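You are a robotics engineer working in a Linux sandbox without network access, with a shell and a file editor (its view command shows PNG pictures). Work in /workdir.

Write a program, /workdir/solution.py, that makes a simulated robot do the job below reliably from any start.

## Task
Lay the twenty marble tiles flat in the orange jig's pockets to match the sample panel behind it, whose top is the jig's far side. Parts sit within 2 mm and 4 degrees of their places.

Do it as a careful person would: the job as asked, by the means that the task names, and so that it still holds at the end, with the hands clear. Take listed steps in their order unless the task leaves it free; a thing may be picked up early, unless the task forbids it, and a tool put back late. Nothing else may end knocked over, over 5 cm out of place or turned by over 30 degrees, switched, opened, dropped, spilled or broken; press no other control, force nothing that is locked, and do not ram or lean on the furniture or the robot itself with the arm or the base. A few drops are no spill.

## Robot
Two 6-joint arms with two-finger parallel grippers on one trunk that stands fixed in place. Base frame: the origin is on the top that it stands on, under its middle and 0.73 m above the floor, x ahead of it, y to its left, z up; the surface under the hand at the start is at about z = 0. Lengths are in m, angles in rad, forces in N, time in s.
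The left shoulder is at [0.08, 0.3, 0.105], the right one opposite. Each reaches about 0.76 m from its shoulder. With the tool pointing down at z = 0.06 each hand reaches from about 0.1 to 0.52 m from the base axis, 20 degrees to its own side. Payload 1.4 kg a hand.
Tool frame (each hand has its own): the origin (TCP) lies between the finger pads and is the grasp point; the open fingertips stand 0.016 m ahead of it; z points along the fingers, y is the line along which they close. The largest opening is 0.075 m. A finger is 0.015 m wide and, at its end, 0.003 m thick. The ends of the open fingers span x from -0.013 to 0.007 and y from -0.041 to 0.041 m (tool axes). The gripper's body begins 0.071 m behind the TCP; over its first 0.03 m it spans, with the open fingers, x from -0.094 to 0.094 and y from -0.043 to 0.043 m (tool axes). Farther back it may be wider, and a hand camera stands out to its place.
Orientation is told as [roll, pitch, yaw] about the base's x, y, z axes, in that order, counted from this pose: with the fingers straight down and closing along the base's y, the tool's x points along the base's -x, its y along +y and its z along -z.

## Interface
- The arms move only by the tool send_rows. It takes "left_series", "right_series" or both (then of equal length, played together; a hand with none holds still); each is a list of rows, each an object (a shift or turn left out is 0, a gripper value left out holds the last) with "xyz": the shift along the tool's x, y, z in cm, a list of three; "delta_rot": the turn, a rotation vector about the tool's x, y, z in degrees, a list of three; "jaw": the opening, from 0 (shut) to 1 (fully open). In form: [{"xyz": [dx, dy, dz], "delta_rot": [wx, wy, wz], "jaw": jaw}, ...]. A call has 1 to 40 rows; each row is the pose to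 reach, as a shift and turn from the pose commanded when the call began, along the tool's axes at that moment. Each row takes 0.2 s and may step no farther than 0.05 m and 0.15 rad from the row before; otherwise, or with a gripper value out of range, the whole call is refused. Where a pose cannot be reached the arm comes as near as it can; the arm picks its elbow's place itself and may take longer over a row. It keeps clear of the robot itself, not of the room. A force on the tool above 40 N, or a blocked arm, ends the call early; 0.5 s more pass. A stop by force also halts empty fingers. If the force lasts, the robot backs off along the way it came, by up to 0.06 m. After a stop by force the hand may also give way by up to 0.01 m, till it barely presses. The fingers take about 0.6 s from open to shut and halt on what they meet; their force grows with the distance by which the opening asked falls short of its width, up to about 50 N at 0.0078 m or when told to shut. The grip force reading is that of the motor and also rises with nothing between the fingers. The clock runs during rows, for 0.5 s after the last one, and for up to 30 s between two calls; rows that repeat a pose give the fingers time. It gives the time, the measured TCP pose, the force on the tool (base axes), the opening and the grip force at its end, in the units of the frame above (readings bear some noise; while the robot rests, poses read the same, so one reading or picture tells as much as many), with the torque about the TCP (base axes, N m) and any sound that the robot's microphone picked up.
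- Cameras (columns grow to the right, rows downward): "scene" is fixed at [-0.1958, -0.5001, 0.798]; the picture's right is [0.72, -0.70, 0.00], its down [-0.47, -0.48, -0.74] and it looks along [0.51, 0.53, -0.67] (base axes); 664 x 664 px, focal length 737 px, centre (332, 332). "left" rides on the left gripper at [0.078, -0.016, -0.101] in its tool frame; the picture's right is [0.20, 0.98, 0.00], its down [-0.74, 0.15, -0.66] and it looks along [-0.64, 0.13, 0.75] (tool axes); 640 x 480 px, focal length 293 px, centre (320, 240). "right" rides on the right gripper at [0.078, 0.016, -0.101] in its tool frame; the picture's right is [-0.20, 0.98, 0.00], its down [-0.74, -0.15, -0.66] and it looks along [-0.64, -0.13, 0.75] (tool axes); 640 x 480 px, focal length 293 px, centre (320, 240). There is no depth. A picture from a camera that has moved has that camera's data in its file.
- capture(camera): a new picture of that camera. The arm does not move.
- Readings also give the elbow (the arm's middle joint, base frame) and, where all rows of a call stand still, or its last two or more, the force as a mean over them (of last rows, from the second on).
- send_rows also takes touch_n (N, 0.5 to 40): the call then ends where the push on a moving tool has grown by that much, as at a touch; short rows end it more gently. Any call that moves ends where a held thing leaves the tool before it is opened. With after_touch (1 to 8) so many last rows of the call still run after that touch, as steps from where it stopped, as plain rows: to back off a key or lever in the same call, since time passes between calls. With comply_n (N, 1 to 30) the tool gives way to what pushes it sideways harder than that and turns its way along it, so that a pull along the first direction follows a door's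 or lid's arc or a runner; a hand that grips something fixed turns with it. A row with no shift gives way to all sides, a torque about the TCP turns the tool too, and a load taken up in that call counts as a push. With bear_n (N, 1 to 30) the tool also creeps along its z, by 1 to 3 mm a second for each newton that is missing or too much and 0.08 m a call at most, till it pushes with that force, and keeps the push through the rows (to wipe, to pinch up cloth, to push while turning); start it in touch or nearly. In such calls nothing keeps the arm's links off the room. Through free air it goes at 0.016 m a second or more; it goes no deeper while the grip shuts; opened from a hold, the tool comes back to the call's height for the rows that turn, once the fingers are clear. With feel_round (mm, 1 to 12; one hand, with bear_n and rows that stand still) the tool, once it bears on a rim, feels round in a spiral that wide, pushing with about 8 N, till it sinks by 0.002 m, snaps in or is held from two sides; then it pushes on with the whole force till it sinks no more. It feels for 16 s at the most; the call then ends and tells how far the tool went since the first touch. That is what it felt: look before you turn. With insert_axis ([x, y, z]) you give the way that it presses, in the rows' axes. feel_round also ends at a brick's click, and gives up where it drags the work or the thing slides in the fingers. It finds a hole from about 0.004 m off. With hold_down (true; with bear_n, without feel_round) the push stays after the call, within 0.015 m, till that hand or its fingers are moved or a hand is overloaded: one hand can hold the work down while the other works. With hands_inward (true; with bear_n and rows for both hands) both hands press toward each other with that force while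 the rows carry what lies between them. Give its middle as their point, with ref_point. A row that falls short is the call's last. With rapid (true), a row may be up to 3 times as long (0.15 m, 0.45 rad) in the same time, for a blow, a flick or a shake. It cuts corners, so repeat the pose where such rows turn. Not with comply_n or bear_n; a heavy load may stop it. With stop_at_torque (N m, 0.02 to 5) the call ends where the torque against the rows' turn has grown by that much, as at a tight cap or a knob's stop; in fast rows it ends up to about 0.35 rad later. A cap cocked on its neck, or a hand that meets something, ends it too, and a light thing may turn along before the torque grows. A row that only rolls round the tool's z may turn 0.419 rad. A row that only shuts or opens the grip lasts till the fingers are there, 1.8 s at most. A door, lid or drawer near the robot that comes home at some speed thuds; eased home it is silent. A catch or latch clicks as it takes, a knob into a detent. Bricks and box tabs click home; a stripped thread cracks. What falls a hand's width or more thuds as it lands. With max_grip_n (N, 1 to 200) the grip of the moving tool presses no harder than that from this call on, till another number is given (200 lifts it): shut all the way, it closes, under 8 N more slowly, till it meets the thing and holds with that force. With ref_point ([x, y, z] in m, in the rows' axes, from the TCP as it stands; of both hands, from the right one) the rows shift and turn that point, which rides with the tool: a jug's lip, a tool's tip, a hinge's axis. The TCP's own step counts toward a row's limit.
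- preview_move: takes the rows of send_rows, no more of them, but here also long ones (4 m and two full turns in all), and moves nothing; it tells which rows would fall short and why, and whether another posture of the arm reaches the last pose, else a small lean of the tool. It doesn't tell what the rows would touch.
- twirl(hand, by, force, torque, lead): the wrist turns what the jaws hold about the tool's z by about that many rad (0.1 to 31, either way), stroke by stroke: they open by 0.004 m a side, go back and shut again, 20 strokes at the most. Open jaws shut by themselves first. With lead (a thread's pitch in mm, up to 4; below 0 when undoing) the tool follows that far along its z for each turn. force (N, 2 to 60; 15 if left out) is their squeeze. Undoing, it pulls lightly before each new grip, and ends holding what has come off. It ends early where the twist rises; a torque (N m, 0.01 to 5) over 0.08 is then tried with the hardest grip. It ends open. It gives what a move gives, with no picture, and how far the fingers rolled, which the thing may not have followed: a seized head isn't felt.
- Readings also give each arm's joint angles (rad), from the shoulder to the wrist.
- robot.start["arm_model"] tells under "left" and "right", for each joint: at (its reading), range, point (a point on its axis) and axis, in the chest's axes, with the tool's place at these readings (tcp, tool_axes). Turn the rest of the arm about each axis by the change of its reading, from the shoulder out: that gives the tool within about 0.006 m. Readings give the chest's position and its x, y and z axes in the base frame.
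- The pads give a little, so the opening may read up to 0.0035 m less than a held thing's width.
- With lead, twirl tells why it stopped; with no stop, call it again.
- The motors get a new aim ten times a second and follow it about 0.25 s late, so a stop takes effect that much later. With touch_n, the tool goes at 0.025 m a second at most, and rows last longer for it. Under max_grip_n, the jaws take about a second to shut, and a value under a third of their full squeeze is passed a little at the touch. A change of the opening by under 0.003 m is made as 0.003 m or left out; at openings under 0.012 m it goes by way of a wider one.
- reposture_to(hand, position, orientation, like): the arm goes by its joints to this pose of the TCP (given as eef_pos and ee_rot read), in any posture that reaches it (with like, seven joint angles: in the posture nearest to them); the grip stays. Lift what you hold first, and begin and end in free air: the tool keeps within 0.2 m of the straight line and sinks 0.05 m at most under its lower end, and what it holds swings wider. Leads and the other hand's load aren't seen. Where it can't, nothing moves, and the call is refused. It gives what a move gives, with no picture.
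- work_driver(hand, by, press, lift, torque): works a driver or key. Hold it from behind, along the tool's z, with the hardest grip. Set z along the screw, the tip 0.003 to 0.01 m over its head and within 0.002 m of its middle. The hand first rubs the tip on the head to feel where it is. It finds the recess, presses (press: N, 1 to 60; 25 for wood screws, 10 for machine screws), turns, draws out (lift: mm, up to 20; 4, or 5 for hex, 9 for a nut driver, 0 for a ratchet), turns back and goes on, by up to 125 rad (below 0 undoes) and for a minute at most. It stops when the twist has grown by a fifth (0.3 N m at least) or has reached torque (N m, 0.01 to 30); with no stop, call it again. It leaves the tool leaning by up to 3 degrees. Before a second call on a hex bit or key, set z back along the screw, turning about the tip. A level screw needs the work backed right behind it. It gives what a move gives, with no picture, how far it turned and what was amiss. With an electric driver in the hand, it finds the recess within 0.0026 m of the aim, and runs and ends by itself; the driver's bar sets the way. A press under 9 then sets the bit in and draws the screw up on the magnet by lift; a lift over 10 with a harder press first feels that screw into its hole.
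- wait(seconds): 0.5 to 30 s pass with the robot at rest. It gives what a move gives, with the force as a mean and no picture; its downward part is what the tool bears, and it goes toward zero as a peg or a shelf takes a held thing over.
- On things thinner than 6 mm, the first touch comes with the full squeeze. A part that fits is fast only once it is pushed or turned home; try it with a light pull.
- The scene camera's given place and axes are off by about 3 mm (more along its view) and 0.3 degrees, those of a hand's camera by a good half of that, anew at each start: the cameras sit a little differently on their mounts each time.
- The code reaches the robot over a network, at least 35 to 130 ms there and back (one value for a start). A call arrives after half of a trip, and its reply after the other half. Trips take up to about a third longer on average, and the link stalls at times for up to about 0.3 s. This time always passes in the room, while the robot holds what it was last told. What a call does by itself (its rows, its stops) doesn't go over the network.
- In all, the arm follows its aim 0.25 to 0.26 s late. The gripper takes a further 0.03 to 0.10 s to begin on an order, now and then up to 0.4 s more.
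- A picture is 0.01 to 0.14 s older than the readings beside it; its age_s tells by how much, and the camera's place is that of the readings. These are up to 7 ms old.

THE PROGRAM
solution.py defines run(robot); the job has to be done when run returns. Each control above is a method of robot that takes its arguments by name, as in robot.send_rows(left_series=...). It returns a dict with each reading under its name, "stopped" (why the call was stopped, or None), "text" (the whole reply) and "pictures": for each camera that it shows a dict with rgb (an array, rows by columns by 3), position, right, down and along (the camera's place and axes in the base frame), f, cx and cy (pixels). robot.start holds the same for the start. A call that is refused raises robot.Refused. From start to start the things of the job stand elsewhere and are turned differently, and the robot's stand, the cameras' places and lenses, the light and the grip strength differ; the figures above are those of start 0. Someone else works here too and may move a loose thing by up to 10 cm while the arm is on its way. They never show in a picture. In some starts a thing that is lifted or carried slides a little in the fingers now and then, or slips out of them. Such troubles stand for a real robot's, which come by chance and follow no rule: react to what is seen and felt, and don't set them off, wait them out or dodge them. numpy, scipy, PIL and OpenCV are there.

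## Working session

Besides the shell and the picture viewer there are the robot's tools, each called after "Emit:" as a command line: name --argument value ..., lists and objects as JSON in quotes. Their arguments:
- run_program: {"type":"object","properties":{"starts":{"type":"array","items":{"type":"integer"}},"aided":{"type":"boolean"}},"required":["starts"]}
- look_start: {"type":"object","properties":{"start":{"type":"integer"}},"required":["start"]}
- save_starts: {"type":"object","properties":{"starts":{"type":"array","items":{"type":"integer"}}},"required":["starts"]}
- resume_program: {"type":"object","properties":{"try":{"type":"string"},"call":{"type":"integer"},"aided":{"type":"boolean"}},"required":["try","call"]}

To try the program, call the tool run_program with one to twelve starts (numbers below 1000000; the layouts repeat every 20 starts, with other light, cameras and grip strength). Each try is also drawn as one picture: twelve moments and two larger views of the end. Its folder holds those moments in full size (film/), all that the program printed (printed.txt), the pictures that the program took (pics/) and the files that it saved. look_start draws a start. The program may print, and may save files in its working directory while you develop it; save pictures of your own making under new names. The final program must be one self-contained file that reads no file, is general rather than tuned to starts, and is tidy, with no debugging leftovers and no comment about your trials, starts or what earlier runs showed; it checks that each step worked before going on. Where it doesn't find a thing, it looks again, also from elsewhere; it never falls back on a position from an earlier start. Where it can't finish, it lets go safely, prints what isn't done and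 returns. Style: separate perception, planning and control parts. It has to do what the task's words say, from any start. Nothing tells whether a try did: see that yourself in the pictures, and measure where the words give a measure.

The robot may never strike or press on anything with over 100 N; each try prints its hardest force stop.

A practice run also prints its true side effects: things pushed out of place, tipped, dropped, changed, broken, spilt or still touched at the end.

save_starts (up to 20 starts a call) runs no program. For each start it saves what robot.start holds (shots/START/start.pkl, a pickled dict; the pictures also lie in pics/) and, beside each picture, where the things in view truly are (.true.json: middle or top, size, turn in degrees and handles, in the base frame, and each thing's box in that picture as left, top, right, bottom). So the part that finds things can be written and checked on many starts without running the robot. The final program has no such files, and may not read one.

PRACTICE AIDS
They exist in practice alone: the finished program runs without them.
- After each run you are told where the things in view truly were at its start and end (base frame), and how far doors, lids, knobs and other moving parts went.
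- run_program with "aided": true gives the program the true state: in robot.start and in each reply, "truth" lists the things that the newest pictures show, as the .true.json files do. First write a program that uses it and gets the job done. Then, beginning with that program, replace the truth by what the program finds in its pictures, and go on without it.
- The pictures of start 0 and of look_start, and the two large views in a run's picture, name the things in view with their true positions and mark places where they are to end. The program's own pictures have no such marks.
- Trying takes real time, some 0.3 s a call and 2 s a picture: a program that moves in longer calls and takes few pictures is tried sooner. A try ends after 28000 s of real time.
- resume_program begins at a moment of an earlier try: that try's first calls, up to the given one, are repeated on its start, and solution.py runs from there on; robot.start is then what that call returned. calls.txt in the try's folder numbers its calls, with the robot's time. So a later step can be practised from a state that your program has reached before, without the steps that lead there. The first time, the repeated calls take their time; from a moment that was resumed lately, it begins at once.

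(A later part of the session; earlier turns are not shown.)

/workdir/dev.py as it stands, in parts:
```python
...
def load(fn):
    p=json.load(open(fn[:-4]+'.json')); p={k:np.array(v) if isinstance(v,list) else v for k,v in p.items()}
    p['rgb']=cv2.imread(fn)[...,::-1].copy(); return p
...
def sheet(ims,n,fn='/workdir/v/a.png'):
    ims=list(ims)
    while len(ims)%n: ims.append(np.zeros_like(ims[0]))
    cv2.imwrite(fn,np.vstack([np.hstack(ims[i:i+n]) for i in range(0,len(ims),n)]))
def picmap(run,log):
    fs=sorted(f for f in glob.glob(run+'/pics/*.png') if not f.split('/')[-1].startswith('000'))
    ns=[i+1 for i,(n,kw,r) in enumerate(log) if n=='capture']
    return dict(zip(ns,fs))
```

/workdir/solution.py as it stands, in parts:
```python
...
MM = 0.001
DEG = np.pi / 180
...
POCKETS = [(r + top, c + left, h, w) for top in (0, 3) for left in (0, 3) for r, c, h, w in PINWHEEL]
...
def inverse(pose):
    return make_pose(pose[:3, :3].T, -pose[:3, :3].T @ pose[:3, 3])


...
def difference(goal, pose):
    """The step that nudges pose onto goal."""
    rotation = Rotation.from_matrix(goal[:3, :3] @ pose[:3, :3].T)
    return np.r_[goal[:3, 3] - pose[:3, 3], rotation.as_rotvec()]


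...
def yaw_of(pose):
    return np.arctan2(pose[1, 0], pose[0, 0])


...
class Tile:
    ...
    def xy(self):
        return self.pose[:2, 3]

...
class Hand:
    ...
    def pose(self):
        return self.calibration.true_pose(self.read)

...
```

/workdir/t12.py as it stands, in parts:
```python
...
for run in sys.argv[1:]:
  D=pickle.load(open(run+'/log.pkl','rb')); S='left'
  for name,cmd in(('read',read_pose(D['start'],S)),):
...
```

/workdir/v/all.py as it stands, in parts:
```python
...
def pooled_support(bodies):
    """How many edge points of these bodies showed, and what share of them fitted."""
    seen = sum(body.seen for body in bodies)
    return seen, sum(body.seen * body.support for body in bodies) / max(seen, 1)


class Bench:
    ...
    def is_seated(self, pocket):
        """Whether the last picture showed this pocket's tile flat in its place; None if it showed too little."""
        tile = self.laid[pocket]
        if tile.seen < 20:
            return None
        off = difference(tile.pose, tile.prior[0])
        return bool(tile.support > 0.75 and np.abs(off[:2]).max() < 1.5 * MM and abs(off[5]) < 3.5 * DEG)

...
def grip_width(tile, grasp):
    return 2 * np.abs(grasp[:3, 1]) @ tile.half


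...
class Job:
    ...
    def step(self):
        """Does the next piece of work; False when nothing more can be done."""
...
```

```bash
cd /workdir && cat > parts/z_dev.py <<'EOF'


# ---- development only
import pickle, time as _time, traceback
class Recorder:
    def __init__(self, robot):
        self._r = robot; self.start = robot.start; self.Refused = robot.Refused; self.log = []; self.n = 0; self.truth = None; self.t = 0
    def __getattr__(self, name):
        f = getattr(self._r, name)
        def call(**kw):
            self.n += 1
            try: r = f(**kw)
            except self.Refused as e:
                self.log.append((name, kw, ('refused', str(e)))); raise
            k = dict(r); k.pop('text', None) if name != 'preview_move' and not r.get('stopped') else 0
            if 'truth' in r: self.truth = r['truth']
            if 'time' in r: self.t = r['time']
            if r.get('pictures'): k['pictures'] = {c: {a: b for a, b in p.items() if a != 'rgb'} for c, p in r['pictures'].items()}
            self.log.append((name, kw, k)); return r
        return call
np.set_printoptions(precision=2, suppress=True, linewidth=200)
_D = dict(states={}, rec=None)
def _say(*a): print(f"[{_D['rec'].n} {_D['rec'].t:.0f}s]", *a, flush=True)
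def _u(step): return np.round(np.r_[step[:3] / MM, step[3:] / DEG], 1).tolist()
def _pk(t): return (t.colour, t.pose.copy(), t.prior, t.support, t.seen)
def _wrap(cls, name, before=None, after=None):
    f = getattr(cls, name)
    def g(self, *a, **k):
        c = before(self, *a, **k) if before else None
        r = f(self, *a, **k)
        if after: after(self, c, r, *a, **k)
        return r
    setattr(cls, name, g)
def _study_before(b, view, held=None, *a, **k):
    _D['states'][_D['rec'].n] = dict(prior=view.prior, jig=b.jig, loose=[_pk(t) for t in b.loose], laid={p: _pk(t) for p, t in b.laid.items()},
        held=_pk(held) if held else None, hands={s: dict(mount=h.mount, opening=h.opening, pose=h.pose) for s, h in _D['job'].hands.items()}, pattern=b.pattern)
def _study_after(b, c, r, view, held=None, *a, **k):
    s = _D['states'][_D['rec'].n]; s['pose'] = view.pose
    lai = list(b.laid.values())
    _say('   look inn', _u(difference(view.pose, view.prior[0])), f'rib {view.seen}/{view.support:.2f} laid %d/%.2f' % pooled_support(lai),
         'meas', None if r is None else len(r), 'loose', len(b.loose),
         (f'held {held.seen}/{held.support:.2f} ' + str(_u(difference(view.prior[0] @ inverse(view.pose) @ held.pose, held.prior[0])))) if held else '',
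         'bad', [(POCKETS.index(p), t.seen, round(t.support, 2), _u(difference(t.pose, t.prior[0]))) for p, t in b.laid.items() if b.is_seated(p) is False])
_wrap(Bench, 'study', _study_before, _study_after)
_wrap(Job, 'pick', lambda j, m: _say('PICK', m.side, m.tile.colour, m.tile.xy.round(3).tolist(), round(yaw_of(m.tile.pose) / DEG), 'w', round(grip_width(m.tile, m.grasp) / MM),
      'tilt', round(np.arccos(-m.grasp[2, 2]) / DEG), 'direct', m.direct, 'pocket', POCKETS.index(m.pocket)))
_wrap(Job, 'lay', lambda j, h, p, *a: _say('LAY', POCKETS.index(p)), lambda j, c, r, h, p, *a: _say('  laid', len(j.bench.laid), p in j.bench.laid and (j.bench.is_seated(p), _u(difference(j.bench.laid[p].pose, j.bench.laid[p].prior[0])), round(j.bench.laid[p].support, 2))))
_wrap(Job, 'put_down', lambda j, h, p: _say('PUT', p[:2, 3].round(3)))
_wrap(Job, 'ease_in', lambda j, h, p: _say('  ease from', _u(difference(h.pose @ h.load.pose, p))), lambda j, c, r, h, p: _say('  eased', r, _u(difference(h.pose @ h.load.pose, p))))
_wrap(Job, 'search', lambda j: _say('SEARCH', len(j.visited)))
_wrap(Job, 'survey', None, lambda j, c, r: _say('SURVEYED', j.bench.jig[:2, 3].round(4), round(yaw_of(j.bench.jig) / DEG, 2), ''.join(c[0] for c in j.bench.pattern.values()), len(j.bench.loose), {s: round(h.mount_quality, 2) for s, h in j.hands.items()}))
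_wrap(Job, '__init__', lambda j, r: _D.update(job=j))
_wrap(Calibration, 'learn', lambda c, m, v: _say('   align inn', _u(difference(v.pose, v.prior[0])), v.seen, round(v.support, 2)) if _D['rec'].n not in _D['states'] else 0)
_wrap(Setback, '__init__', lambda s, *a: _say('SETBACK', *a))
_run = run
def run(robot):
    rec = _D['rec'] = Recorder(robot); t0 = _time.process_time()
    try: _run(rec)
    except Exception: traceback.print_exc(); print(traceback.format_exc())
    finally:
        _say('END cpu', round(_time.process_time() - t0))
        pickle.dump(dict(start=rec.start, log=rec.log, states=_D['states']), open('log.pkl', 'wb'))
EOF
cat parts/[a-z]_*.py > solution.py && python -c "import solution" && (python t19.py 2 3 4 5 6 8 9 11 > v/p1.txt 2>&1 & python t19.py 12 13 14 15 16 17 18 19 > v/p2.txt 2>&1; wait; cat v/p1.txt v/p2.txt)
```

```text
2 scene 17 1.9 known 18 laid 18 l l l l l l l l l l l5 l10 l10 l15 r5 r10 r5 [L35] l [60, 60, 60] left [] park [50, -70] 9
3 scene 14 1.6 known 18 laid 18 l l l l l l l l l l5 l5 r r r r r5 r10 r10 [60, 60] left [] park [30, -70] 8
4 scene 18 2.3 known 19 laid 19 l l l l l l l l l l l5 l l5 l5 l15 r5 r15 r20 l15 [60, 60, 60, 60] left [] park [50, -70] 8
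5 scene 18 2.0 known 20 laid 20 l l l l l l5 l5 l10 r r r r r r r r r5 r10 r10 r20 [60, 60, 60] left [] park [0, -70] 9
6 scene 13 1.4 known 18 laid 17 l l l l l l l l l l5 r r r r r10 r5 [R30!] r5 [60, 60, 60, 60] left [('red', [0.679, 0.236], -167)] park [30, -70] 9
8 scene 14 1.6 known 18 laid 18 l l l l l l l5 l5 l r r r r r5 r5 r5 r20 l20 [60, 60] left [] park [10, -70] 7
9 scene 15 2.2 known 19 laid 19 l l l l l l l l5 l l5 r r r r r r r5 r5 l15 [60, 60, 60] left [] park [10, -70] 8
11 scene 20 1.9 known 20 laid 20 l l l l l l l l l l l l l l l5 l5 l l10 l15 r10 [60, 60] left [] park [70, -70] 9
12 scene 19 1.9 known 19 laid 19 l l l l l l l l l l5 l l l l10 l10 r r5 r10 r10 [60, 60, 60, 60] left [] park [50, -70] 8
13 scene 14 1.4 known 19 laid 19 l l l l l l l l l5 r r r r r r r5 r5 r10 l15 [60] left [] park [20, -70] 9
14 scene 13 1.5 known 18 laid 18 l l l l l l l5 r r r r r r r15 r15 l10 l20 r20 [60, 60, 60] left [] park [0, -70] 7
15 scene 17 1.8 known 19 laid 19 l l l l l l l l l5 l10 l10 r r r r r5 r r5 r [60, 60] left [] park [30, -70] 8
16 scene 13 1.4 known 18 laid 18 l l l l l l l l l l l l10 r r r r r5 r10 [60] left [] park [30, -70] 8
17 scene 17 3.0 known 19 laid 19 l l l l l l l l5 l10 r r r r r5 r r r5 r20 r20! [60, 60, 60] left [] park [10, -70] 8
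18 scene 18 2.3 known 20 laid 20 l l l l l l l l l l l l5 r r r r r r5 r10 r15 [60] left [] park [30, -70] 9
19 scene 16 2.7 known 18 laid 17 l l l l l l l l l5 l l5 l l5 r5 r5 r15 l20 [60] left [('yellow', [0.59, -0.018], 175)] park [50, -70] 8
```

Emit:
run_program --starts '[17]' --aided true

```text
start 17: the program ran to its end; ended at 889 s after 644 calls; force stops 0; side effects: none; picture: runs/009_start17/film.png
truly, at the start (base frame, m): white marble tile middle [0.214, -0.097, 0.008], turned -64.0 degrees; white marble tile middle [0.357, -0.275, 0.008], turned -98.0 degrees; green marble tile middle [0.289, 0.292, 0.008], turned -89.0 degrees; green marble tile middle [0.306, -0.316, 0.008], turned -90.0 degrees; red marble square middle [0.303, 0.361, 0.008], turned -20.0 degrees; white marble tile middle [0.158, 0.116, 0.008], turned -164.0 degrees; yellow marble square middle [0.589, -0.186, 0.008], turned 89.0 degrees; green marble tile middle [0.236, 0.187, 0.008], turned 69.0 degrees; white marble tile middle [0.093, -0.153, 0.008], turned -117.0 degrees; green marble tile middle [0.138, 0.203, 0.008], turned -107.0 degrees; green marble tile middle [0.345, 0.208, 0.008], turned -90.0 degrees; green marble tile middle [0.367, -0.189, 0.008], turned -83.0 degrees; white marble tile middle [0.276, -0.16, 0.008], turned -89.0 degrees; white marble tile middle [0.473, -0.3, 0.008], turned -91.0 degrees; yellow marble square middle [0.506, -0.003, 0.008], turned 18.0 degrees; green marble tile middle [0.299, 0.153, 0.008], turned -85.0 degrees
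truly, at the end (base frame, m): white marble tile middle [0.318, -0.015, 0.016], turned -180.0 degrees; white marble tile middle [0.289, -0.075, 0.016], turned -180.0 degrees; green marble tile middle [0.318, 0.076, 0.016], turned 180.0 degrees; green marble tile middle [0.378, -0.076, 0.016], turned -180.0 degrees; red marble square middle [0.393, 0.045, 0.016], turned 0.0 degrees; white marble tile middle [0.363, 0.06, 0.016], turned 90.0 degrees; yellow marble square middle [0.393, -0.046, 0.016], turned -90.0 degrees; green marble tile middle [0.408, -0.015, 0.016], turned 1.0 degrees; white marble tile middle [0.094, -0.152, 0.008], turned -117.0 degrees; green marble tile middle [0.273, 0.061, 0.016], turned -90.0 degrees; green marble tile middle [0.333, 0.03, 0.016], turned 90.0 degrees; green marble tile middle [0.423, -0.06, 0.016], turned -90.0 degrees; white marble tile middle [0.272, -0.03, 0.016], turned -90.0 degrees; white marble tile middle [0.38, 0.015, 0.018], turned -178.0 degrees; yellow marble square middle [0.303, 0.045, 0.016], turned 0.0 degrees; green marble tile middle [0.288, 0.014, 0.016], turned 0.0 degrees
ok inn [-0.1, -0.3, -0.7, 0.2, -0.0, -0.0] rib 0/0.00 laid 0/0.00 meas 1 loose 2  bad []
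[617 844s]    look inn [0.0, -0.2, -0.3, 0.1, -0.0, -0.0] rib 0/0.00 laid 0/0.00 meas 1 loose 2  bad []
[620 847s]    look inn [-0.1, -0.2, -0.1, 0.1, -0.0, -0.0] rib 0/0.00 laid 0/0.00 meas 1 loose 2  bad []
[623 852s] LAY 5
[625 856s]    look inn [0.1, 0.4, 0.4, -0.1, -0.1, 0.1] rib 0/0.00 laid 777/0.92 meas 0 loose 1 held 60/0.87 [0.9, 0.1, -0.9, -0.0, -1.2, -0.3] bad [(0, 44, np.float64(0.61), [0.1, -2.5, -0.0, -0.0, -0.0, 0.3]), (2, 74, np.float64(0.69), [1.5, 0.7, 0.0, 0.0, 0.0, 1.4])]
[630 860s]    look inn [-0.6, -0.5, -0.3, -0.0, 0.0, -0.0] rib 0/0.00 laid 895/0.90 meas 0 loose 1 held 45/0.98 [-0.3, -0.5, 0.3, 0.2, -0.5, 0.3] bad [(0, 44, np.float64(0.59), [-0.2, -4.3, -0.0, -0.0, -0.0, 0.6]), (1, 32, np.float64(0.69), [0.2, 0.0, 0.0, 0.0, -0.0, 0.1]), (2, 85, np.float64(0.62), [0.9, 1.4, 0.0, 0.0, 0.0, 2.0])]
[632 861s]    look inn [0.0, 0.1, 0.0, -0.0, 0.1, -0.0] rib 0/0.00 laid 929/0.89 meas 0 loose 1 held 45/0.76 [0.5, -0.2, -0.4, 0.1, -0.9, 0.1] bad [(0, 45, np.float64(0.62), [-0.2, -4.6, -0.0, -0.0, -0.0, 0.5]), (1, 32, np.float64(0.75), [0.0, -0.0, 0.0, 0.0, -0.0, -0.4]), (2, 87, np.float64(0.67), [1.2, 1.3, 0.0, 0.0, 0.0, 1.5])]
[632 861s]   ease from [0.1, 0.3, 7.4, 0.1, -0.2, 0.2]
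[633 866s]   eased True [0.8, -0.7, 3.1, -0.3, -0.5, -0.3]
[637 869s]    look inn [0.5, 0.6, 0.5, -0.1, 0.0, 0.0] rib 0/0.00 laid 799/0.90 meas 0 loose 1  bad [(0, 56, np.float64(0.54), [-0.2, -1.5, -0.0, -0.0, -0.0, 0.2]), (2, 81, np.float64(0.68), [1.2, 1.0, 0.0, 0.0, -0.0, 2.9])]
[637 869s]   laid 20 (True, [-0.3, 0.1, -0.0, 0.0, 0.0, 0.9], np.float64(0.82))
[639 873s]    look inn [-0.1, -0.0, -1.4, 0.0, -0.0, -0.2] rib 0/0.00 laid 1004/0.97 meas 0 loose 1  bad []
[True, True, True, True, True, True, True, True, True, True, True, True, None, True, True, True, True, True, True, True]
[641 879s]    look inn [0.5, -1.0, -0.3, -0.0, 0.1, 0.1] rib 9/1.00 laid 982/0.93 meas 0 loose 1  bad [(0, 64, np.float64(0.66), [-1.9, 0.9, -0.0, -0.0, 0.0, -0.2]), (2, 60, np.float64(0.75), [1.2, -1.4, 0.0, -0.0, 0.0, -0.3])]
[True, True, True, True, False, True, True, True, True, True, True, True, True, True, True, None, False, True, True, True]
[643 884s]    look inn [0.6, 0.4, -0.3, -0.1, 0.1, -0.1] rib 0/0.00 laid 965/0.95 meas 0 loose 1  bad []
[True, True, True, True, None, None, True, True, True, True, True, True, True, True, True, True, True, True, True, True]
[644 888s] END cpu 98
```

View /workdir/runs/009_start17/film.png

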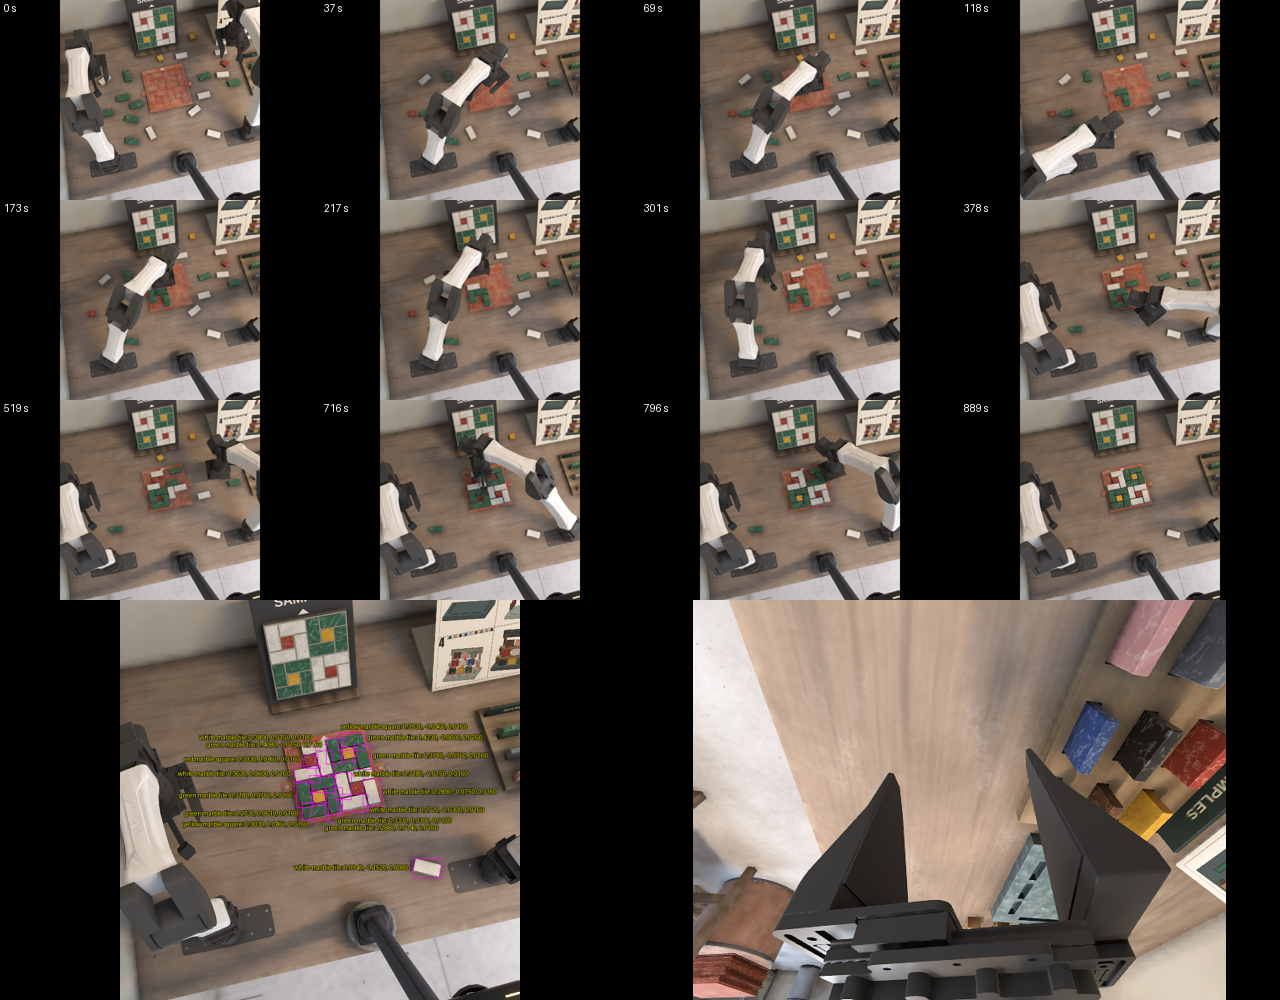

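```bash
cd /workdir && ls runs/009_start17 runs/009_start17/film && grep -v "look inn" runs/009_start17/printed.txt | sed 's/np.float64//g' | cut -c1-200
```

```text
runs/009_start17:
calls.txt
film
film.png
log.pkl
pics
printed.txt
solution.py

runs/009_start17/film:
00_0s.png
01_37s.png
02_69s.png
03_118s.png
04_173s.png
05_217s.png
06_301s.png
07_378s.png
08_519s.png
09_716s.png
10_796s.png
11_889s.png
[5 16s]    align inn [27.0, -11.3, -5.5, -1.4, 4.6, -4.9] 292 0.99
[7 22s]    align inn [-2.1, 0.2, 0.1, -0.1, 0.6, 0.2] 343 0.97
[10 32s]    align inn [-1.8, -6.1, 1.5, -0.5, -2.7, -0.4] 303 0.99
[12 37s]    align inn [-1.9, -3.5, -0.4, 0.5, -0.5, 0.2] 349 0.99
[12 37s] SURVEYED [ 0.36 -0.  ] -0.2 wwwwrggggyggggywwwwr 20 {'left': (0.87), 'right': (0.81)}
[12 37s] PICK left green [0.353, 0.205] 90 w 27 tilt 0 direct True pocket 11
solution.py:424: RuntimeWarning: invalid value encountered in divide
  normals = along[:, ::-1] * [-1, 1] / np.linalg.norm(along, axis=1, keepdims=True)
[22 54s] LAY 11
[28 65s]   ease from [0.1, 0.6, 10.0, 2.6, -0.3, 0.2]
[29 69s]   eased True [-0.9, 0.4, 0.7, 0.6, 0.2, 0.1]
[33 74s]   laid 1 (True, [0.1, 0.3, -0.0, 0.0, -0.0, 0.2], (0.89))
[33 74s] PICK left green [0.243, 0.184] 69 w 27 tilt 0 direct True pocket 12
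[35 81s] SETBACK a green tile isn't where it was
Setback: a green tile isn't where it was
[35 81s] PICK left green [0.307, 0.149] 94 w 27 tilt 0 direct True pocket 12
[45 98s] LAY 12
[51 105s]   ease from [0.3, 0.1, 9.8, 0.0, 0.1, 0.2]
[52 109s]   eased True [0.3, 0.5, -0.5, 0.1, 0.1, 0.1]
[56 112s]   laid 2 (True, [0.5, 0.5, 0.0, -0.0, -0.0, 0.6], (0.85))
[56 112s] PICK left green [0.146, 0.199] 73 w 27 tilt 0 direct True pocket 13
[57 118s] SETBACK the left hand fell short
Setback: the left hand fell short
[57 118s] PICK left green [0.297, 0.288] 91 w 27 tilt 0 direct True pocket 10
solution.py:517: RuntimeWarning: invalid value encountered in divide
  widths = np.abs(along[:, 0] * down[:, 1] - along[:, 1] * down[:, 0]) / np.linalg.norm(along, axis=1)
[65 133s] LAY 10
[71 140s]   ease from [-0.6, 0.5, 8.0, 0.1, 0.2, -0.0]
[72 144s]   eased True [-0.6, -0.6, 0.5, -0.1, 0.4, -0.3]
[76 149s]   laid 3 (True, [0.0, -0.2, -0.0, -0.0, 0.0, -0.2], (0.96))
[76 149s] PICK left white [0.155, 0.109] 16 w 27 tilt 0 direct True pocket 3
[85 160s] LAY 3
[93 169s]   ease from [0.5, 0.5, 9.4, -0.0, 0.0, 0.1]
[94 173s]   eased True [-0.5, 0.6, 2.3, -0.1, 0.2, 0.3]
[98 176s]   laid 4 (True, [0.5, -0.2, 0.0, 0.0, 0.0, -0.2], (0.91))
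[98 176s] PICK left white [0.461, 0.273] 121 w 57 tilt 0 direct True pocket 0
[117 199s] LAY 0
[118 201s] SETBACK stopped in row 5 (left hand): the held thing left the tool; the commanded pose is now the measured one
Setback: stopped in row 5 (left hand): the held thing left the tool; the commanded pose is now the measured one
[118 201s] LAY 0
[126 210s]   ease from [-0.0, 0.2, 8.3, 0.1, 0.0, -0.4]
[127 214s]   eased True [1.1, -0.9, 2.8, -0.3, -0.5, -0.1]
not seated (0, 0, 2, 1)
[131 218s]   laid 5 (False, [-1.6, 0.1, -0.0, -0.0, 0.0, 0.8], (0.28))
[131 218s] PICK left red [0.311, 0.359] 69 w 27 tilt 5 direct True pocket 4
[139 230s] LAY 4
[144 235s]   ease from [-0.5, -0.6, 8.8, 0.0, 0.0, 0.2]
[145 240s]   eased True [0.6, -1.0, 1.7, -0.0, -0.1, -0.0]
[149 243s]   laid 6 (True, [-0.1, 0.0, 0.0, -0.0, -0.0, -0.1], (0.83))
[149 243s] PICK left white [0.456, 0.248] 106 w 57 tilt 10 direct True pocket 1
[157 254s] LAY 1
[167 263s]   ease from [0.0, -0.2, 9.1, 0.2, -0.3, 0.1]
[168 268s]   eased True [0.1, -0.7, 0.7, 0.1, 0.4, -0.0]
[172 271s]   laid 7 (True, [0.3, 0.3, 0.0, 0.0, -0.0, -0.1], (0.99))
[172 271s] PICK left green [0.147, 0.199] 73 w 27 tilt 0 direct True pocket 13
[173 276s] SETBACK the left hand fell short
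Setback: the left hand fell short
[173 276s] PICK left green [0.214, 0.261] 78 w 27 tilt 10 direct True pocket 8
[175 283s] SETBACK the left camera's picture doesn't match the jig
Setback: the left camera's picture doesn't match the jig
[175 283s] PICK left green [0.214, 0.261] 78 w 27 tilt 10 direct True pocket 8
[183 290s] SETBACK a green tile isn't where it was
Setback: a green tile isn't where it was
[183 290s] PICK left green [0.456, 0.163] 3 w 27 tilt 10 direct True pocket 8
[196 308s] LAY 8
[207 320s]   ease from [0.5, 0.2, 7.2, -0.1, -0.0, -0.1]
[208 324s]   eased False [0.3, -0.4, 4.1, -0.5, -0.1, -0.2]
[219 332s]   ease from [1.3, -1.3, 8.4, -1.7, -0.0, -0.7]
[220 336s]   eased True [1.2, 0.0, 3.5, -0.5, 0.1, 0.3]
[224 339s]   laid 8 (True, [-0.2, -0.1, -0.0, 0.0, 0.0, -0.1], (0.76))
[224 339s] PICK left green [0.147, 0.199] 73 w 57 tilt 5 direct True pocket 13
[231 351s] LAY 13
[242 359s]   ease from [-0.2, 0.0, 7.7, -0.2, 0.6, -0.0]
[243 363s]   eased True [0.4, 0.1, 1.0, -0.2, 0.1, 0.1]
[247 367s]   laid 9 (True, [-0.4, 0.5, 0.0, 0.0, -0.0, -0.0], (0.97))
[247 367s] PICK right white [0.22, -0.101] 116 w 27 tilt 0 direct True pocket 15
[261 392s] LAY 15
[272 404s]   ease from [0.2, -0.4, 8.1, -0.2, 0.4, 0.0]
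[273 408s]   eased True [-0.1, 0.0, 2.9, 0.0, -0.1, 0.0]
[277 412s]   laid 10 (True, [0.2, -0.0, 0.0, 0.0, -0.0, 0.1], (0.99))
[277 412s] PICK right green [0.373, -0.192] 97 w 27 tilt 0 direct True pocket 6
[286 427s] LAY 6
[296 435s]   ease from [0.3, -0.6, 8.9, 0.6, -0.2, 0.1]
[297 439s]   eased False [1.5, 1.5, 4.2, 0.4, -0.6, 0.2]
[304 444s]   ease from [-0.1, -0.5, 7.5, -0.2, 0.0, -0.2]
[305 448s]   eased True [0.7, 0.6, 2.6, 0.5, -0.1, 0.3]
not seated (0, 4, 1, 2)
[309 452s]   laid 11 (False, [-0.3, -0.3, -0.0, -0.0, 0.0, 0.0], (0.69))
[309 452s] PICK right white [0.503, -0.112] 89 w 27 tilt 0 direct True pocket 16
[317 467s] LAY 16
[334 486s]   ease from [0.6, -1.2, 6.7, -0.7, -0.1, -0.2]
[335 490s]   eased False [0.5, 0.2, 6.1, 0.3, -0.6, 0.0]
[347 498s]   ease from [-0.1, 0.1, 8.0, 1.5, -0.1, 0.1]
[348 502s]   eased True [-0.3, -0.7, 2.7, 0.3, 0.1, -0.0]
not seated (3, 4, 1, 2)
[352 506s]   laid 12 (False, [-0.1, -1.8, 0.0, 0.0, 0.0, 0.3], (0.8))
[352 506s] PICK right white [0.362, -0.278] 82 w 27 tilt 0 direct True pocket 17
[374 531s] LAY 17
[383 542s]   ease from [-0.6, 0.4, 8.6, 0.0, -0.2, 0.3]
[384 546s]   eased True [-1.2, 0.2, 2.1, -0.0, 0.3, 0.1]
[388 550s]   laid 13 (True, [0.3, -0.0, 0.0, 0.0, -0.0, -0.0], (1.0))
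[388 550s] PICK right white [0.101, -0.156] 62 w 57 tilt 0 direct True pocket 18
[394 562s] SETBACK the right hand fell short
Setback: the right hand fell short
[394 562s] PICK right white [0.102, -0.155] 63 w 57 tilt 0 direct True pocket 18
[399 573s] SETBACK the right hand fell short
Setback: the right hand fell short
[399 573s] PICK right white [0.283, -0.163] 91 w 27 tilt 0 direct True pocket 18
[407 586s] LAY 18
[420 596s]   ease from [-0.0, -2.6, 9.1, 3.0, -0.0, 0.0]
[421 601s]   eased True [-0.4, -0.8, 3.2, 0.4, -0.2, -0.0]
[425 605s]   laid 14 (True, [-0.1, 0.5, 0.0, 0.0, 0.0, -0.0], (1.0))
[425 605s] PICK right green [0.31, -0.319] 90 w 27 tilt 0 direct True pocket 7
[439 623s] LAY 7
[448 633s]   ease from [0.3, -0.6, 10.1, 0.0, 0.1, -0.2]
[449 637s]   eased True [0.7, -0.3, 1.4, 0.1, -0.1, 0.1]
[453 642s]   laid 15 (True, [-0.1, 0.3, -0.0, 0.0, -0.0, 0.0], (0.99))
[453 642s] PICK right red [0.418, -0.305] 38 w 27 tilt 0 direct True pocket 19
[463 655s] LAY 19
[468 661s]   ease from [0.0, 0.4, 9.3, 0.6, -0.3, -0.1]
[469 665s]   eased True [0.1, 1.3, 1.7, 0.3, 0.2, 0.1]
[473 668s]   laid 16 (True, [0.1, -0.0, 0.0, 0.0, 0.0, -0.2], (0.98))
[473 668s] PICK right white [0.48, -0.304] 89 w 27 tilt 5 direct True pocket 2
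[486 685s] LAY 2
[500 698s]   ease from [-2.9, 0.1, 8.0, 0.0, -1.8, 0.4]
[501 703s]   eased False [-0.7, 1.2, 7.6, 0.1, -0.5, 0.4]
[512 710s]   ease from [-0.3, 0.5, 8.3, -0.2, -0.1, -0.1]
[513 714s]   eased False [-0.9, 0.4, 6.4, 0.6, -0.0, 0.1]
not seated (1, 2, 2, 1)
[529 727s]   laid 17 (False, [1.4, -0.5, 0.0, 0.0, 0.0, -1.1], (0.64))
[529 727s] PICK right yellow [0.513, -0.008] 17 w 27 tilt 20 direct True pocket 14
[539 739s] LAY 14
[554 751s]   ease from [-0.1, -0.3, 7.6, -0.1, 0.1, 0.2]
[555 755s]   eased True [0.1, -0.3, 2.9, 0.2, -0.2, -0.2]
[559 759s]   laid 18 (True, [0.2, -0.2, 0.0, 0.0, -0.0, -0.3], (1.0))
[559 759s] PICK right yellow [0.594, -0.191] -2 w 27 tilt 25 direct False pocket 9
[569 774s] PUT [ 0.4  -0.16]
[576 786s] PICK right yellow [0.395, -0.164] -80 w 27 tilt 0 direct True pocket 9
[591 807s] LAY 9
[597 814s]   ease from [0.2, -0.0, 8.7, 0.2, -0.1, 0.1]
[598 819s]   eased False [1.2, -0.1, 4.4, 0.2, -0.5, -0.3]
[600 820s]   ease from [0.3, -0.3, 9.7, 0.2, -3.9, -0.2]
[601 824s]   eased False [0.3, 0.6, 3.9, 0.2, -0.5, -0.1]
[610 832s]   laid 19 (True, [-0.6, 0.5, 0.0, 0.0, -0.0, -0.2], (0.98))
[610 832s] SEARCH 0
[612 838s] PICK left green [0.214, 0.26] 78 w 27 tilt 10 direct True pocket 5
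[623 852s] LAY 5
[632 861s]   ease from [0.1, 0.3, 7.4, 0.1, -0.2, 0.2]
[633 866s]   eased True [0.8, -0.7, 3.1, -0.3, -0.5, -0.3]
[637 869s]   laid 20 (True, [-0.3, 0.1, -0.0, 0.0, 0.0, 0.9], (0.82))
[True, True, True, True, True, True, True, True, True, True, True, True, None, True, True, True, True, True, True, True]
[True, True, True, True, False, True, True, True, True, True, True, True, True, True, True, None, False, True, True, True]
[True, True, True, True, None, None, True, True, True, True, True, True, True, True, True, True, True, True, True, True]
[644 888s] END cpu 98
```

```bash
cd /workdir && cat > t20.py <<'EOF'
# show pictures of a run by call number: python t20.py RUN n n n ...
from dev import *
run=glob.glob(f'runs/{int(sys.argv[1]):03d}_*')[0]
L=pickle.load(open(run+'/log.pkl','rb')); pm=picmap(run,L['log'])
ims=[]
for n in map(int,sys.argv[2:]):
    im=cv2.imread(pm[n])
    im=cv2.resize(im,(640,640))[80:560] if im.shape[0]!=480 else im
    im=im[:400].copy(); cv2.putText(im,str(n),(5,20),0,.7,(255,0,255),2); ims.append(im)
sheet(ims,3 if len(ims)>4 else 2)
EOF
python t20.py 9 639 641 643 131 119 175 35 183 529
python - <<'EOF'
import pickle
L=pickle.load(open('/workdir/runs/009_start17/log.pkl','rb'))
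for n in (57,118,119,173,394,399):
    name,kw,r=L['log'][n-1]
    print(n,name,{k:v for k,v in r.items() if k not in('truth','pictures','text') and not k.startswith(('chest',))})
EOF
```

```text
57 send_rows {'stopped': None, 'time': 117.6, 'left_eef_pos': [0.1454, 0.2041, 0.0554], 'left_ee_rot': [-0.042, 0.007, -1.789], 'left_ft_force': [0.5, 0.2, 0.6], 'left_torque': [-0.01, 0.02, -0.04], 'left_gripper_width': 0.042, 'left_gripper_force': 0.0, 'left_joint angles': [1.044, -0.387, 0.0, 2.416, 1.148, 1.545, -0.745], 'left_elbow': [0.0199, 0.3689, 0.349], 'left hand out of reach, approached as far as the arm can': "row 18 (row 18: the arm would meet the robot's body; short by 0.004 m and 0.035 rad)", 'right_eef_pos': [0.1322, -0.518, 0.1289], 'right_ee_rot': [-0.019, -0.063, -1.124], 'right_ft_force': [0.1, 0.3, -0.9], 'right_torque': [0.0, -0.01, 0.0], 'right_gripper_width': 0.075, 'right_gripper_force': 0.1, 'right_joint angles': [-1.222, -0.056, 0.0, 1.855, 1.276, 1.585, -0.098], 'right_elbow': [0.062, -0.3048, 0.3692], "left joints allow a turn about the tool's z of": [1.047, -0.175]}
118 send_rows {'stopped': 'stopped in row 5 (left hand): the held thing left the tool; the commanded pose is now the measured one', 'time': 201.2, 'left_eef_pos': [0.4441, 0.2386, 0.0629], 'left_ee_rot': [0.005, 0.051, 0.138], 'left_ft_force': [-1.9, -0.8, -0.6], 'left_torque': [-0.02, 0.0, 0.0], 'left_gripper_width': 0.0419, 'left_gripper_force': 0.1, 'left_joint angles': [0.126, 0.705, 0.0, 1.126, 1.36, 1.564, 0.264], 'left_elbow': [0.25, 0.276, 0.3061], 'right_eef_pos': [0.1322, -0.5178, 0.129], 'right_ee_rot': [-0.021, -0.063, -1.124], 'right_ft_force': [-0.7, -0.1, 0.6], 'right_torque': [0.0, 0.01, 0.03], 'right_gripper_width': 0.075, 'right_gripper_force': 0.1, 'right_joint angles':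 [-1.222, -0.056, 0.0, 1.857, 1.276, 1.585, -0.098], 'right_elbow': [0.062, -0.3048, 0.3692], "left joints allow a turn about the tool's z of": [2.443, -1.745], 'stopped in row 5 (left hand)': 'the held thing left the tool; the commanded pose is now the measured one'}
119 send_rows {'stopped': None, 'time': 205.4, 'left_eef_pos': [0.4094, 0.0814, 0.0634], 'left_ee_rot': [-0.049, 0.012, -1.564], 'left_ft_force': [1.8, -0.7, 0.3], 'left_torque': [-0.02, 0.02, 0.06], 'left_gripper_width': 0.0, 'left_gripper_force': 0.1, 'left_joint angles': [0.637, 0.731, 0.0, 1.075, 1.382, 1.552, -0.927], 'left_elbow': [0.218, 0.1829, 0.302], 'right_eef_pos': [0.1321, -0.5179, 0.1289], 'right_ee_rot': [-0.021, -0.063, -1.124], 'right_ft_force': [-0.4, 0.0, 0.2], 'right_torque': [-0.01, 0.01, -0.01], 'right_gripper_width': 0.075, 'right_gripper_force': 0.0, 'right_joint angles': [-1.222, -0.056, 0.0, 1.857, 1.276, 1.585, -0.098], 'right_elbow': [0.062, -0.3048, 0.3692], "left joints allow a turn about the tool's z of": [1.047, -3.142]}
173 send_rows {'stopped': None, 'time': 275.7, 'left_eef_pos': [0.1583, 0.1932, 0.054], 'left_ee_rot': [0.044, 0.0, 1.199], 'left_ft_force': [-0.2, 0.2, 0.5], 'left_torque': [0.0, 0.0, 0.0], 'left_gripper_width': 0.0423, 'left_gripper_force': 0.1, 'left_joint angles': [0.517, -0.499, 0.0, 2.48, 1.203, 1.564, 1.716], 'left_elbow': [-0.0329, 0.353, 0.3368], 'left hand out of reach, approached as far as the arm can': "row 13 (row 13: the arm would meet the robot's body; short by 0.012 m and 0.052 rad)", 'right_eef_pos': [0.1322, -0.5179, 0.129], 'right_ee_rot': [-0.021, -0.063, -1.124], 'right_ft_force': [0.2, -0.2, -0.7], 'right_torque': [0.02, -0.02, 0.02], 'right_gripper_width': 0.075, 'right_gripper_force': 0.1, 'right_joint angles': [-1.222, -0.056, 0.0, 1.855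, 1.276, 1.585, -0.098], 'right_elbow': [0.062, -0.3048, 0.3692], "left joints allow a turn about the tool's z of": [1.92, -0.175]}
394 send_rows {'stopped': None, 'time': 561.5, 'left_eef_pos': [0.2666, 0.3376, 0.1341], 'left_ee_rot': [-0.014, 0.047, 0.185], 'left_ft_force': [0.4, -0.6, -0.1], 'left_torque': [0.03, 0.0, 0.0], 'left_gripper_width': 0.0745, 'left_gripper_force': 0.0, 'left_joint angles': [-0.19, -0.028, 0.0, 1.826, 1.389, 1.557, -0.005], 'left_elbow': [0.073, 0.3021, 0.369], 'right_eef_pos': [0.085, -0.1243, 0.0339], 'right_ee_rot': [-0.089, -0.03, 2.761], 'right_ft_force': [0.0, 2.2, 3.3], 'right_torque': [-0.22, 0.07, -0.05], 'right_gripper_width': 0.0718, 'right_gripper_force': 0.0, 'right_joint angles': [1.665, -0.344, 0.0, 2.473, 0.918, 1.585, -1.096], 'right_elbow': [0.0659, -0.369, 0.354], 'right hand out of reach, approached as far as the arm can': "row 2 (row 2: the arm would meet the robot's body; short by 0.005 m and 0.017 rad)", "right joints allow a turn about the tool's z of": [0.873, -0.175]}
399 send_rows {'stopped': None, 'time': 572.6, 'left_eef_pos': [0.2666, 0.3376, 0.1341], 'left_ee_rot': [-0.014, 0.045, 0.185], 'left_ft_force': [0.3, -0.8, 0.2], 'left_torque': [0.0, 0.0, 0.0], 'left_gripper_width': 0.0745, 'left_gripper_force': 0.1, 'left_joint angles': [-0.19, -0.028, 0.0, 1.826, 1.389, 1.557, -0.005], 'left_elbow': [0.073, 0.3021, 0.369], 'right_eef_pos': [0.0871, -0.1397, 0.0466], 'right_ee_rot': [0.054, -0.012, -0.393], 'right_ft_force': [-0.3, 0.5, 0.8], 'right_torque': [0.0, 0.0, -0.01], 'right_gripper_width': 0.072, 'right_gripper_force': 0.0, 'right_joint angles': [1.14, -0.476, 0.0, 2.498, 1.066, 1.58, 1.532], 'right_elbow': [0.018, -0.392, 0.34], 'right hand out of reach, approached as far as the arm can': "row 2 (row 2: the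 arm would meet the robot's body; short by 0.004 m and 0.0 rad)", "right joints allow a turn about the tool's z of": [0.0, -1.745]}Traceback (most recent call last):
  File "/workdir/t20.py", line 7, in <module>
    im=cv2.imread(pm[n])
                  ~~^^^
KeyError: 119
```

```bash
cd /workdir && python t20.py 9 639 641 643 131 120 175 35 183 529; sed -n 1,20p runs/009_start17/calls.txt | cut -c1-200; grep -n "^\[1[12][0-9] " runs/009_start17/printed.txt | sed 's/np.float64//g' | cut -c1-250
```

```text
1 2.5 s send_rows
2 6.1 s send_rows
3 6.2 s capture
4 16.2 s send_rows
5 16.2 s capture
6 22.5 s send_rows
7 22.5 s capture
8 28.4 s send_rows
9 31.8 s send_rows
10 31.9 s capture
11 37.4 s send_rows
12 37.5 s capture
13 44.2 s send_rows
14 44.2 s capture
15 46.7 s send_rows
16 47.4 s send_rows
17 47.5 s capture
18 48.8 s send_rows
19 49.5 s send_rows
20 50.3 s send_rows
63:[111 192s]    look inn [-0.2, -0.1, -0.2, 0.0, -0.1, -0.0] rib 0/0.00 laid 0/0.00 meas 1 loose 16  bad []
64:[117 199s] LAY 0
65:[118 201s] SETBACK stopped in row 5 (left hand): the held thing left the tool; the commanded pose is now the measured one
67:[118 201s] LAY 0
68:[120 205s]    look inn [0.6, -0.4, 0.3, 0.2, 0.1, -0.0] rib 111/1.00 laid 253/1.00 meas 2 loose 15 held 109/0.38 [0.7, 5.7, 4.5, -0.0, -0.7, -0.3] bad []
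69:[126 210s]    look inn [-0.1, 0.1, 0.5, 0.1, -0.0, -0.0] rib 83/1.00 laid 294/1.00 meas 2 loose 15 held 106/0.54 [-1.4, 3.6, 1.6, 1.0, -0.1, 0.4] bad []
70:[126 210s]   ease from [-0.0, 0.2, 8.3, 0.1, 0.0, -0.4]
71:[127 214s]   eased True [1.1, -0.9, 2.8, -0.3, -0.5, -0.1]
```

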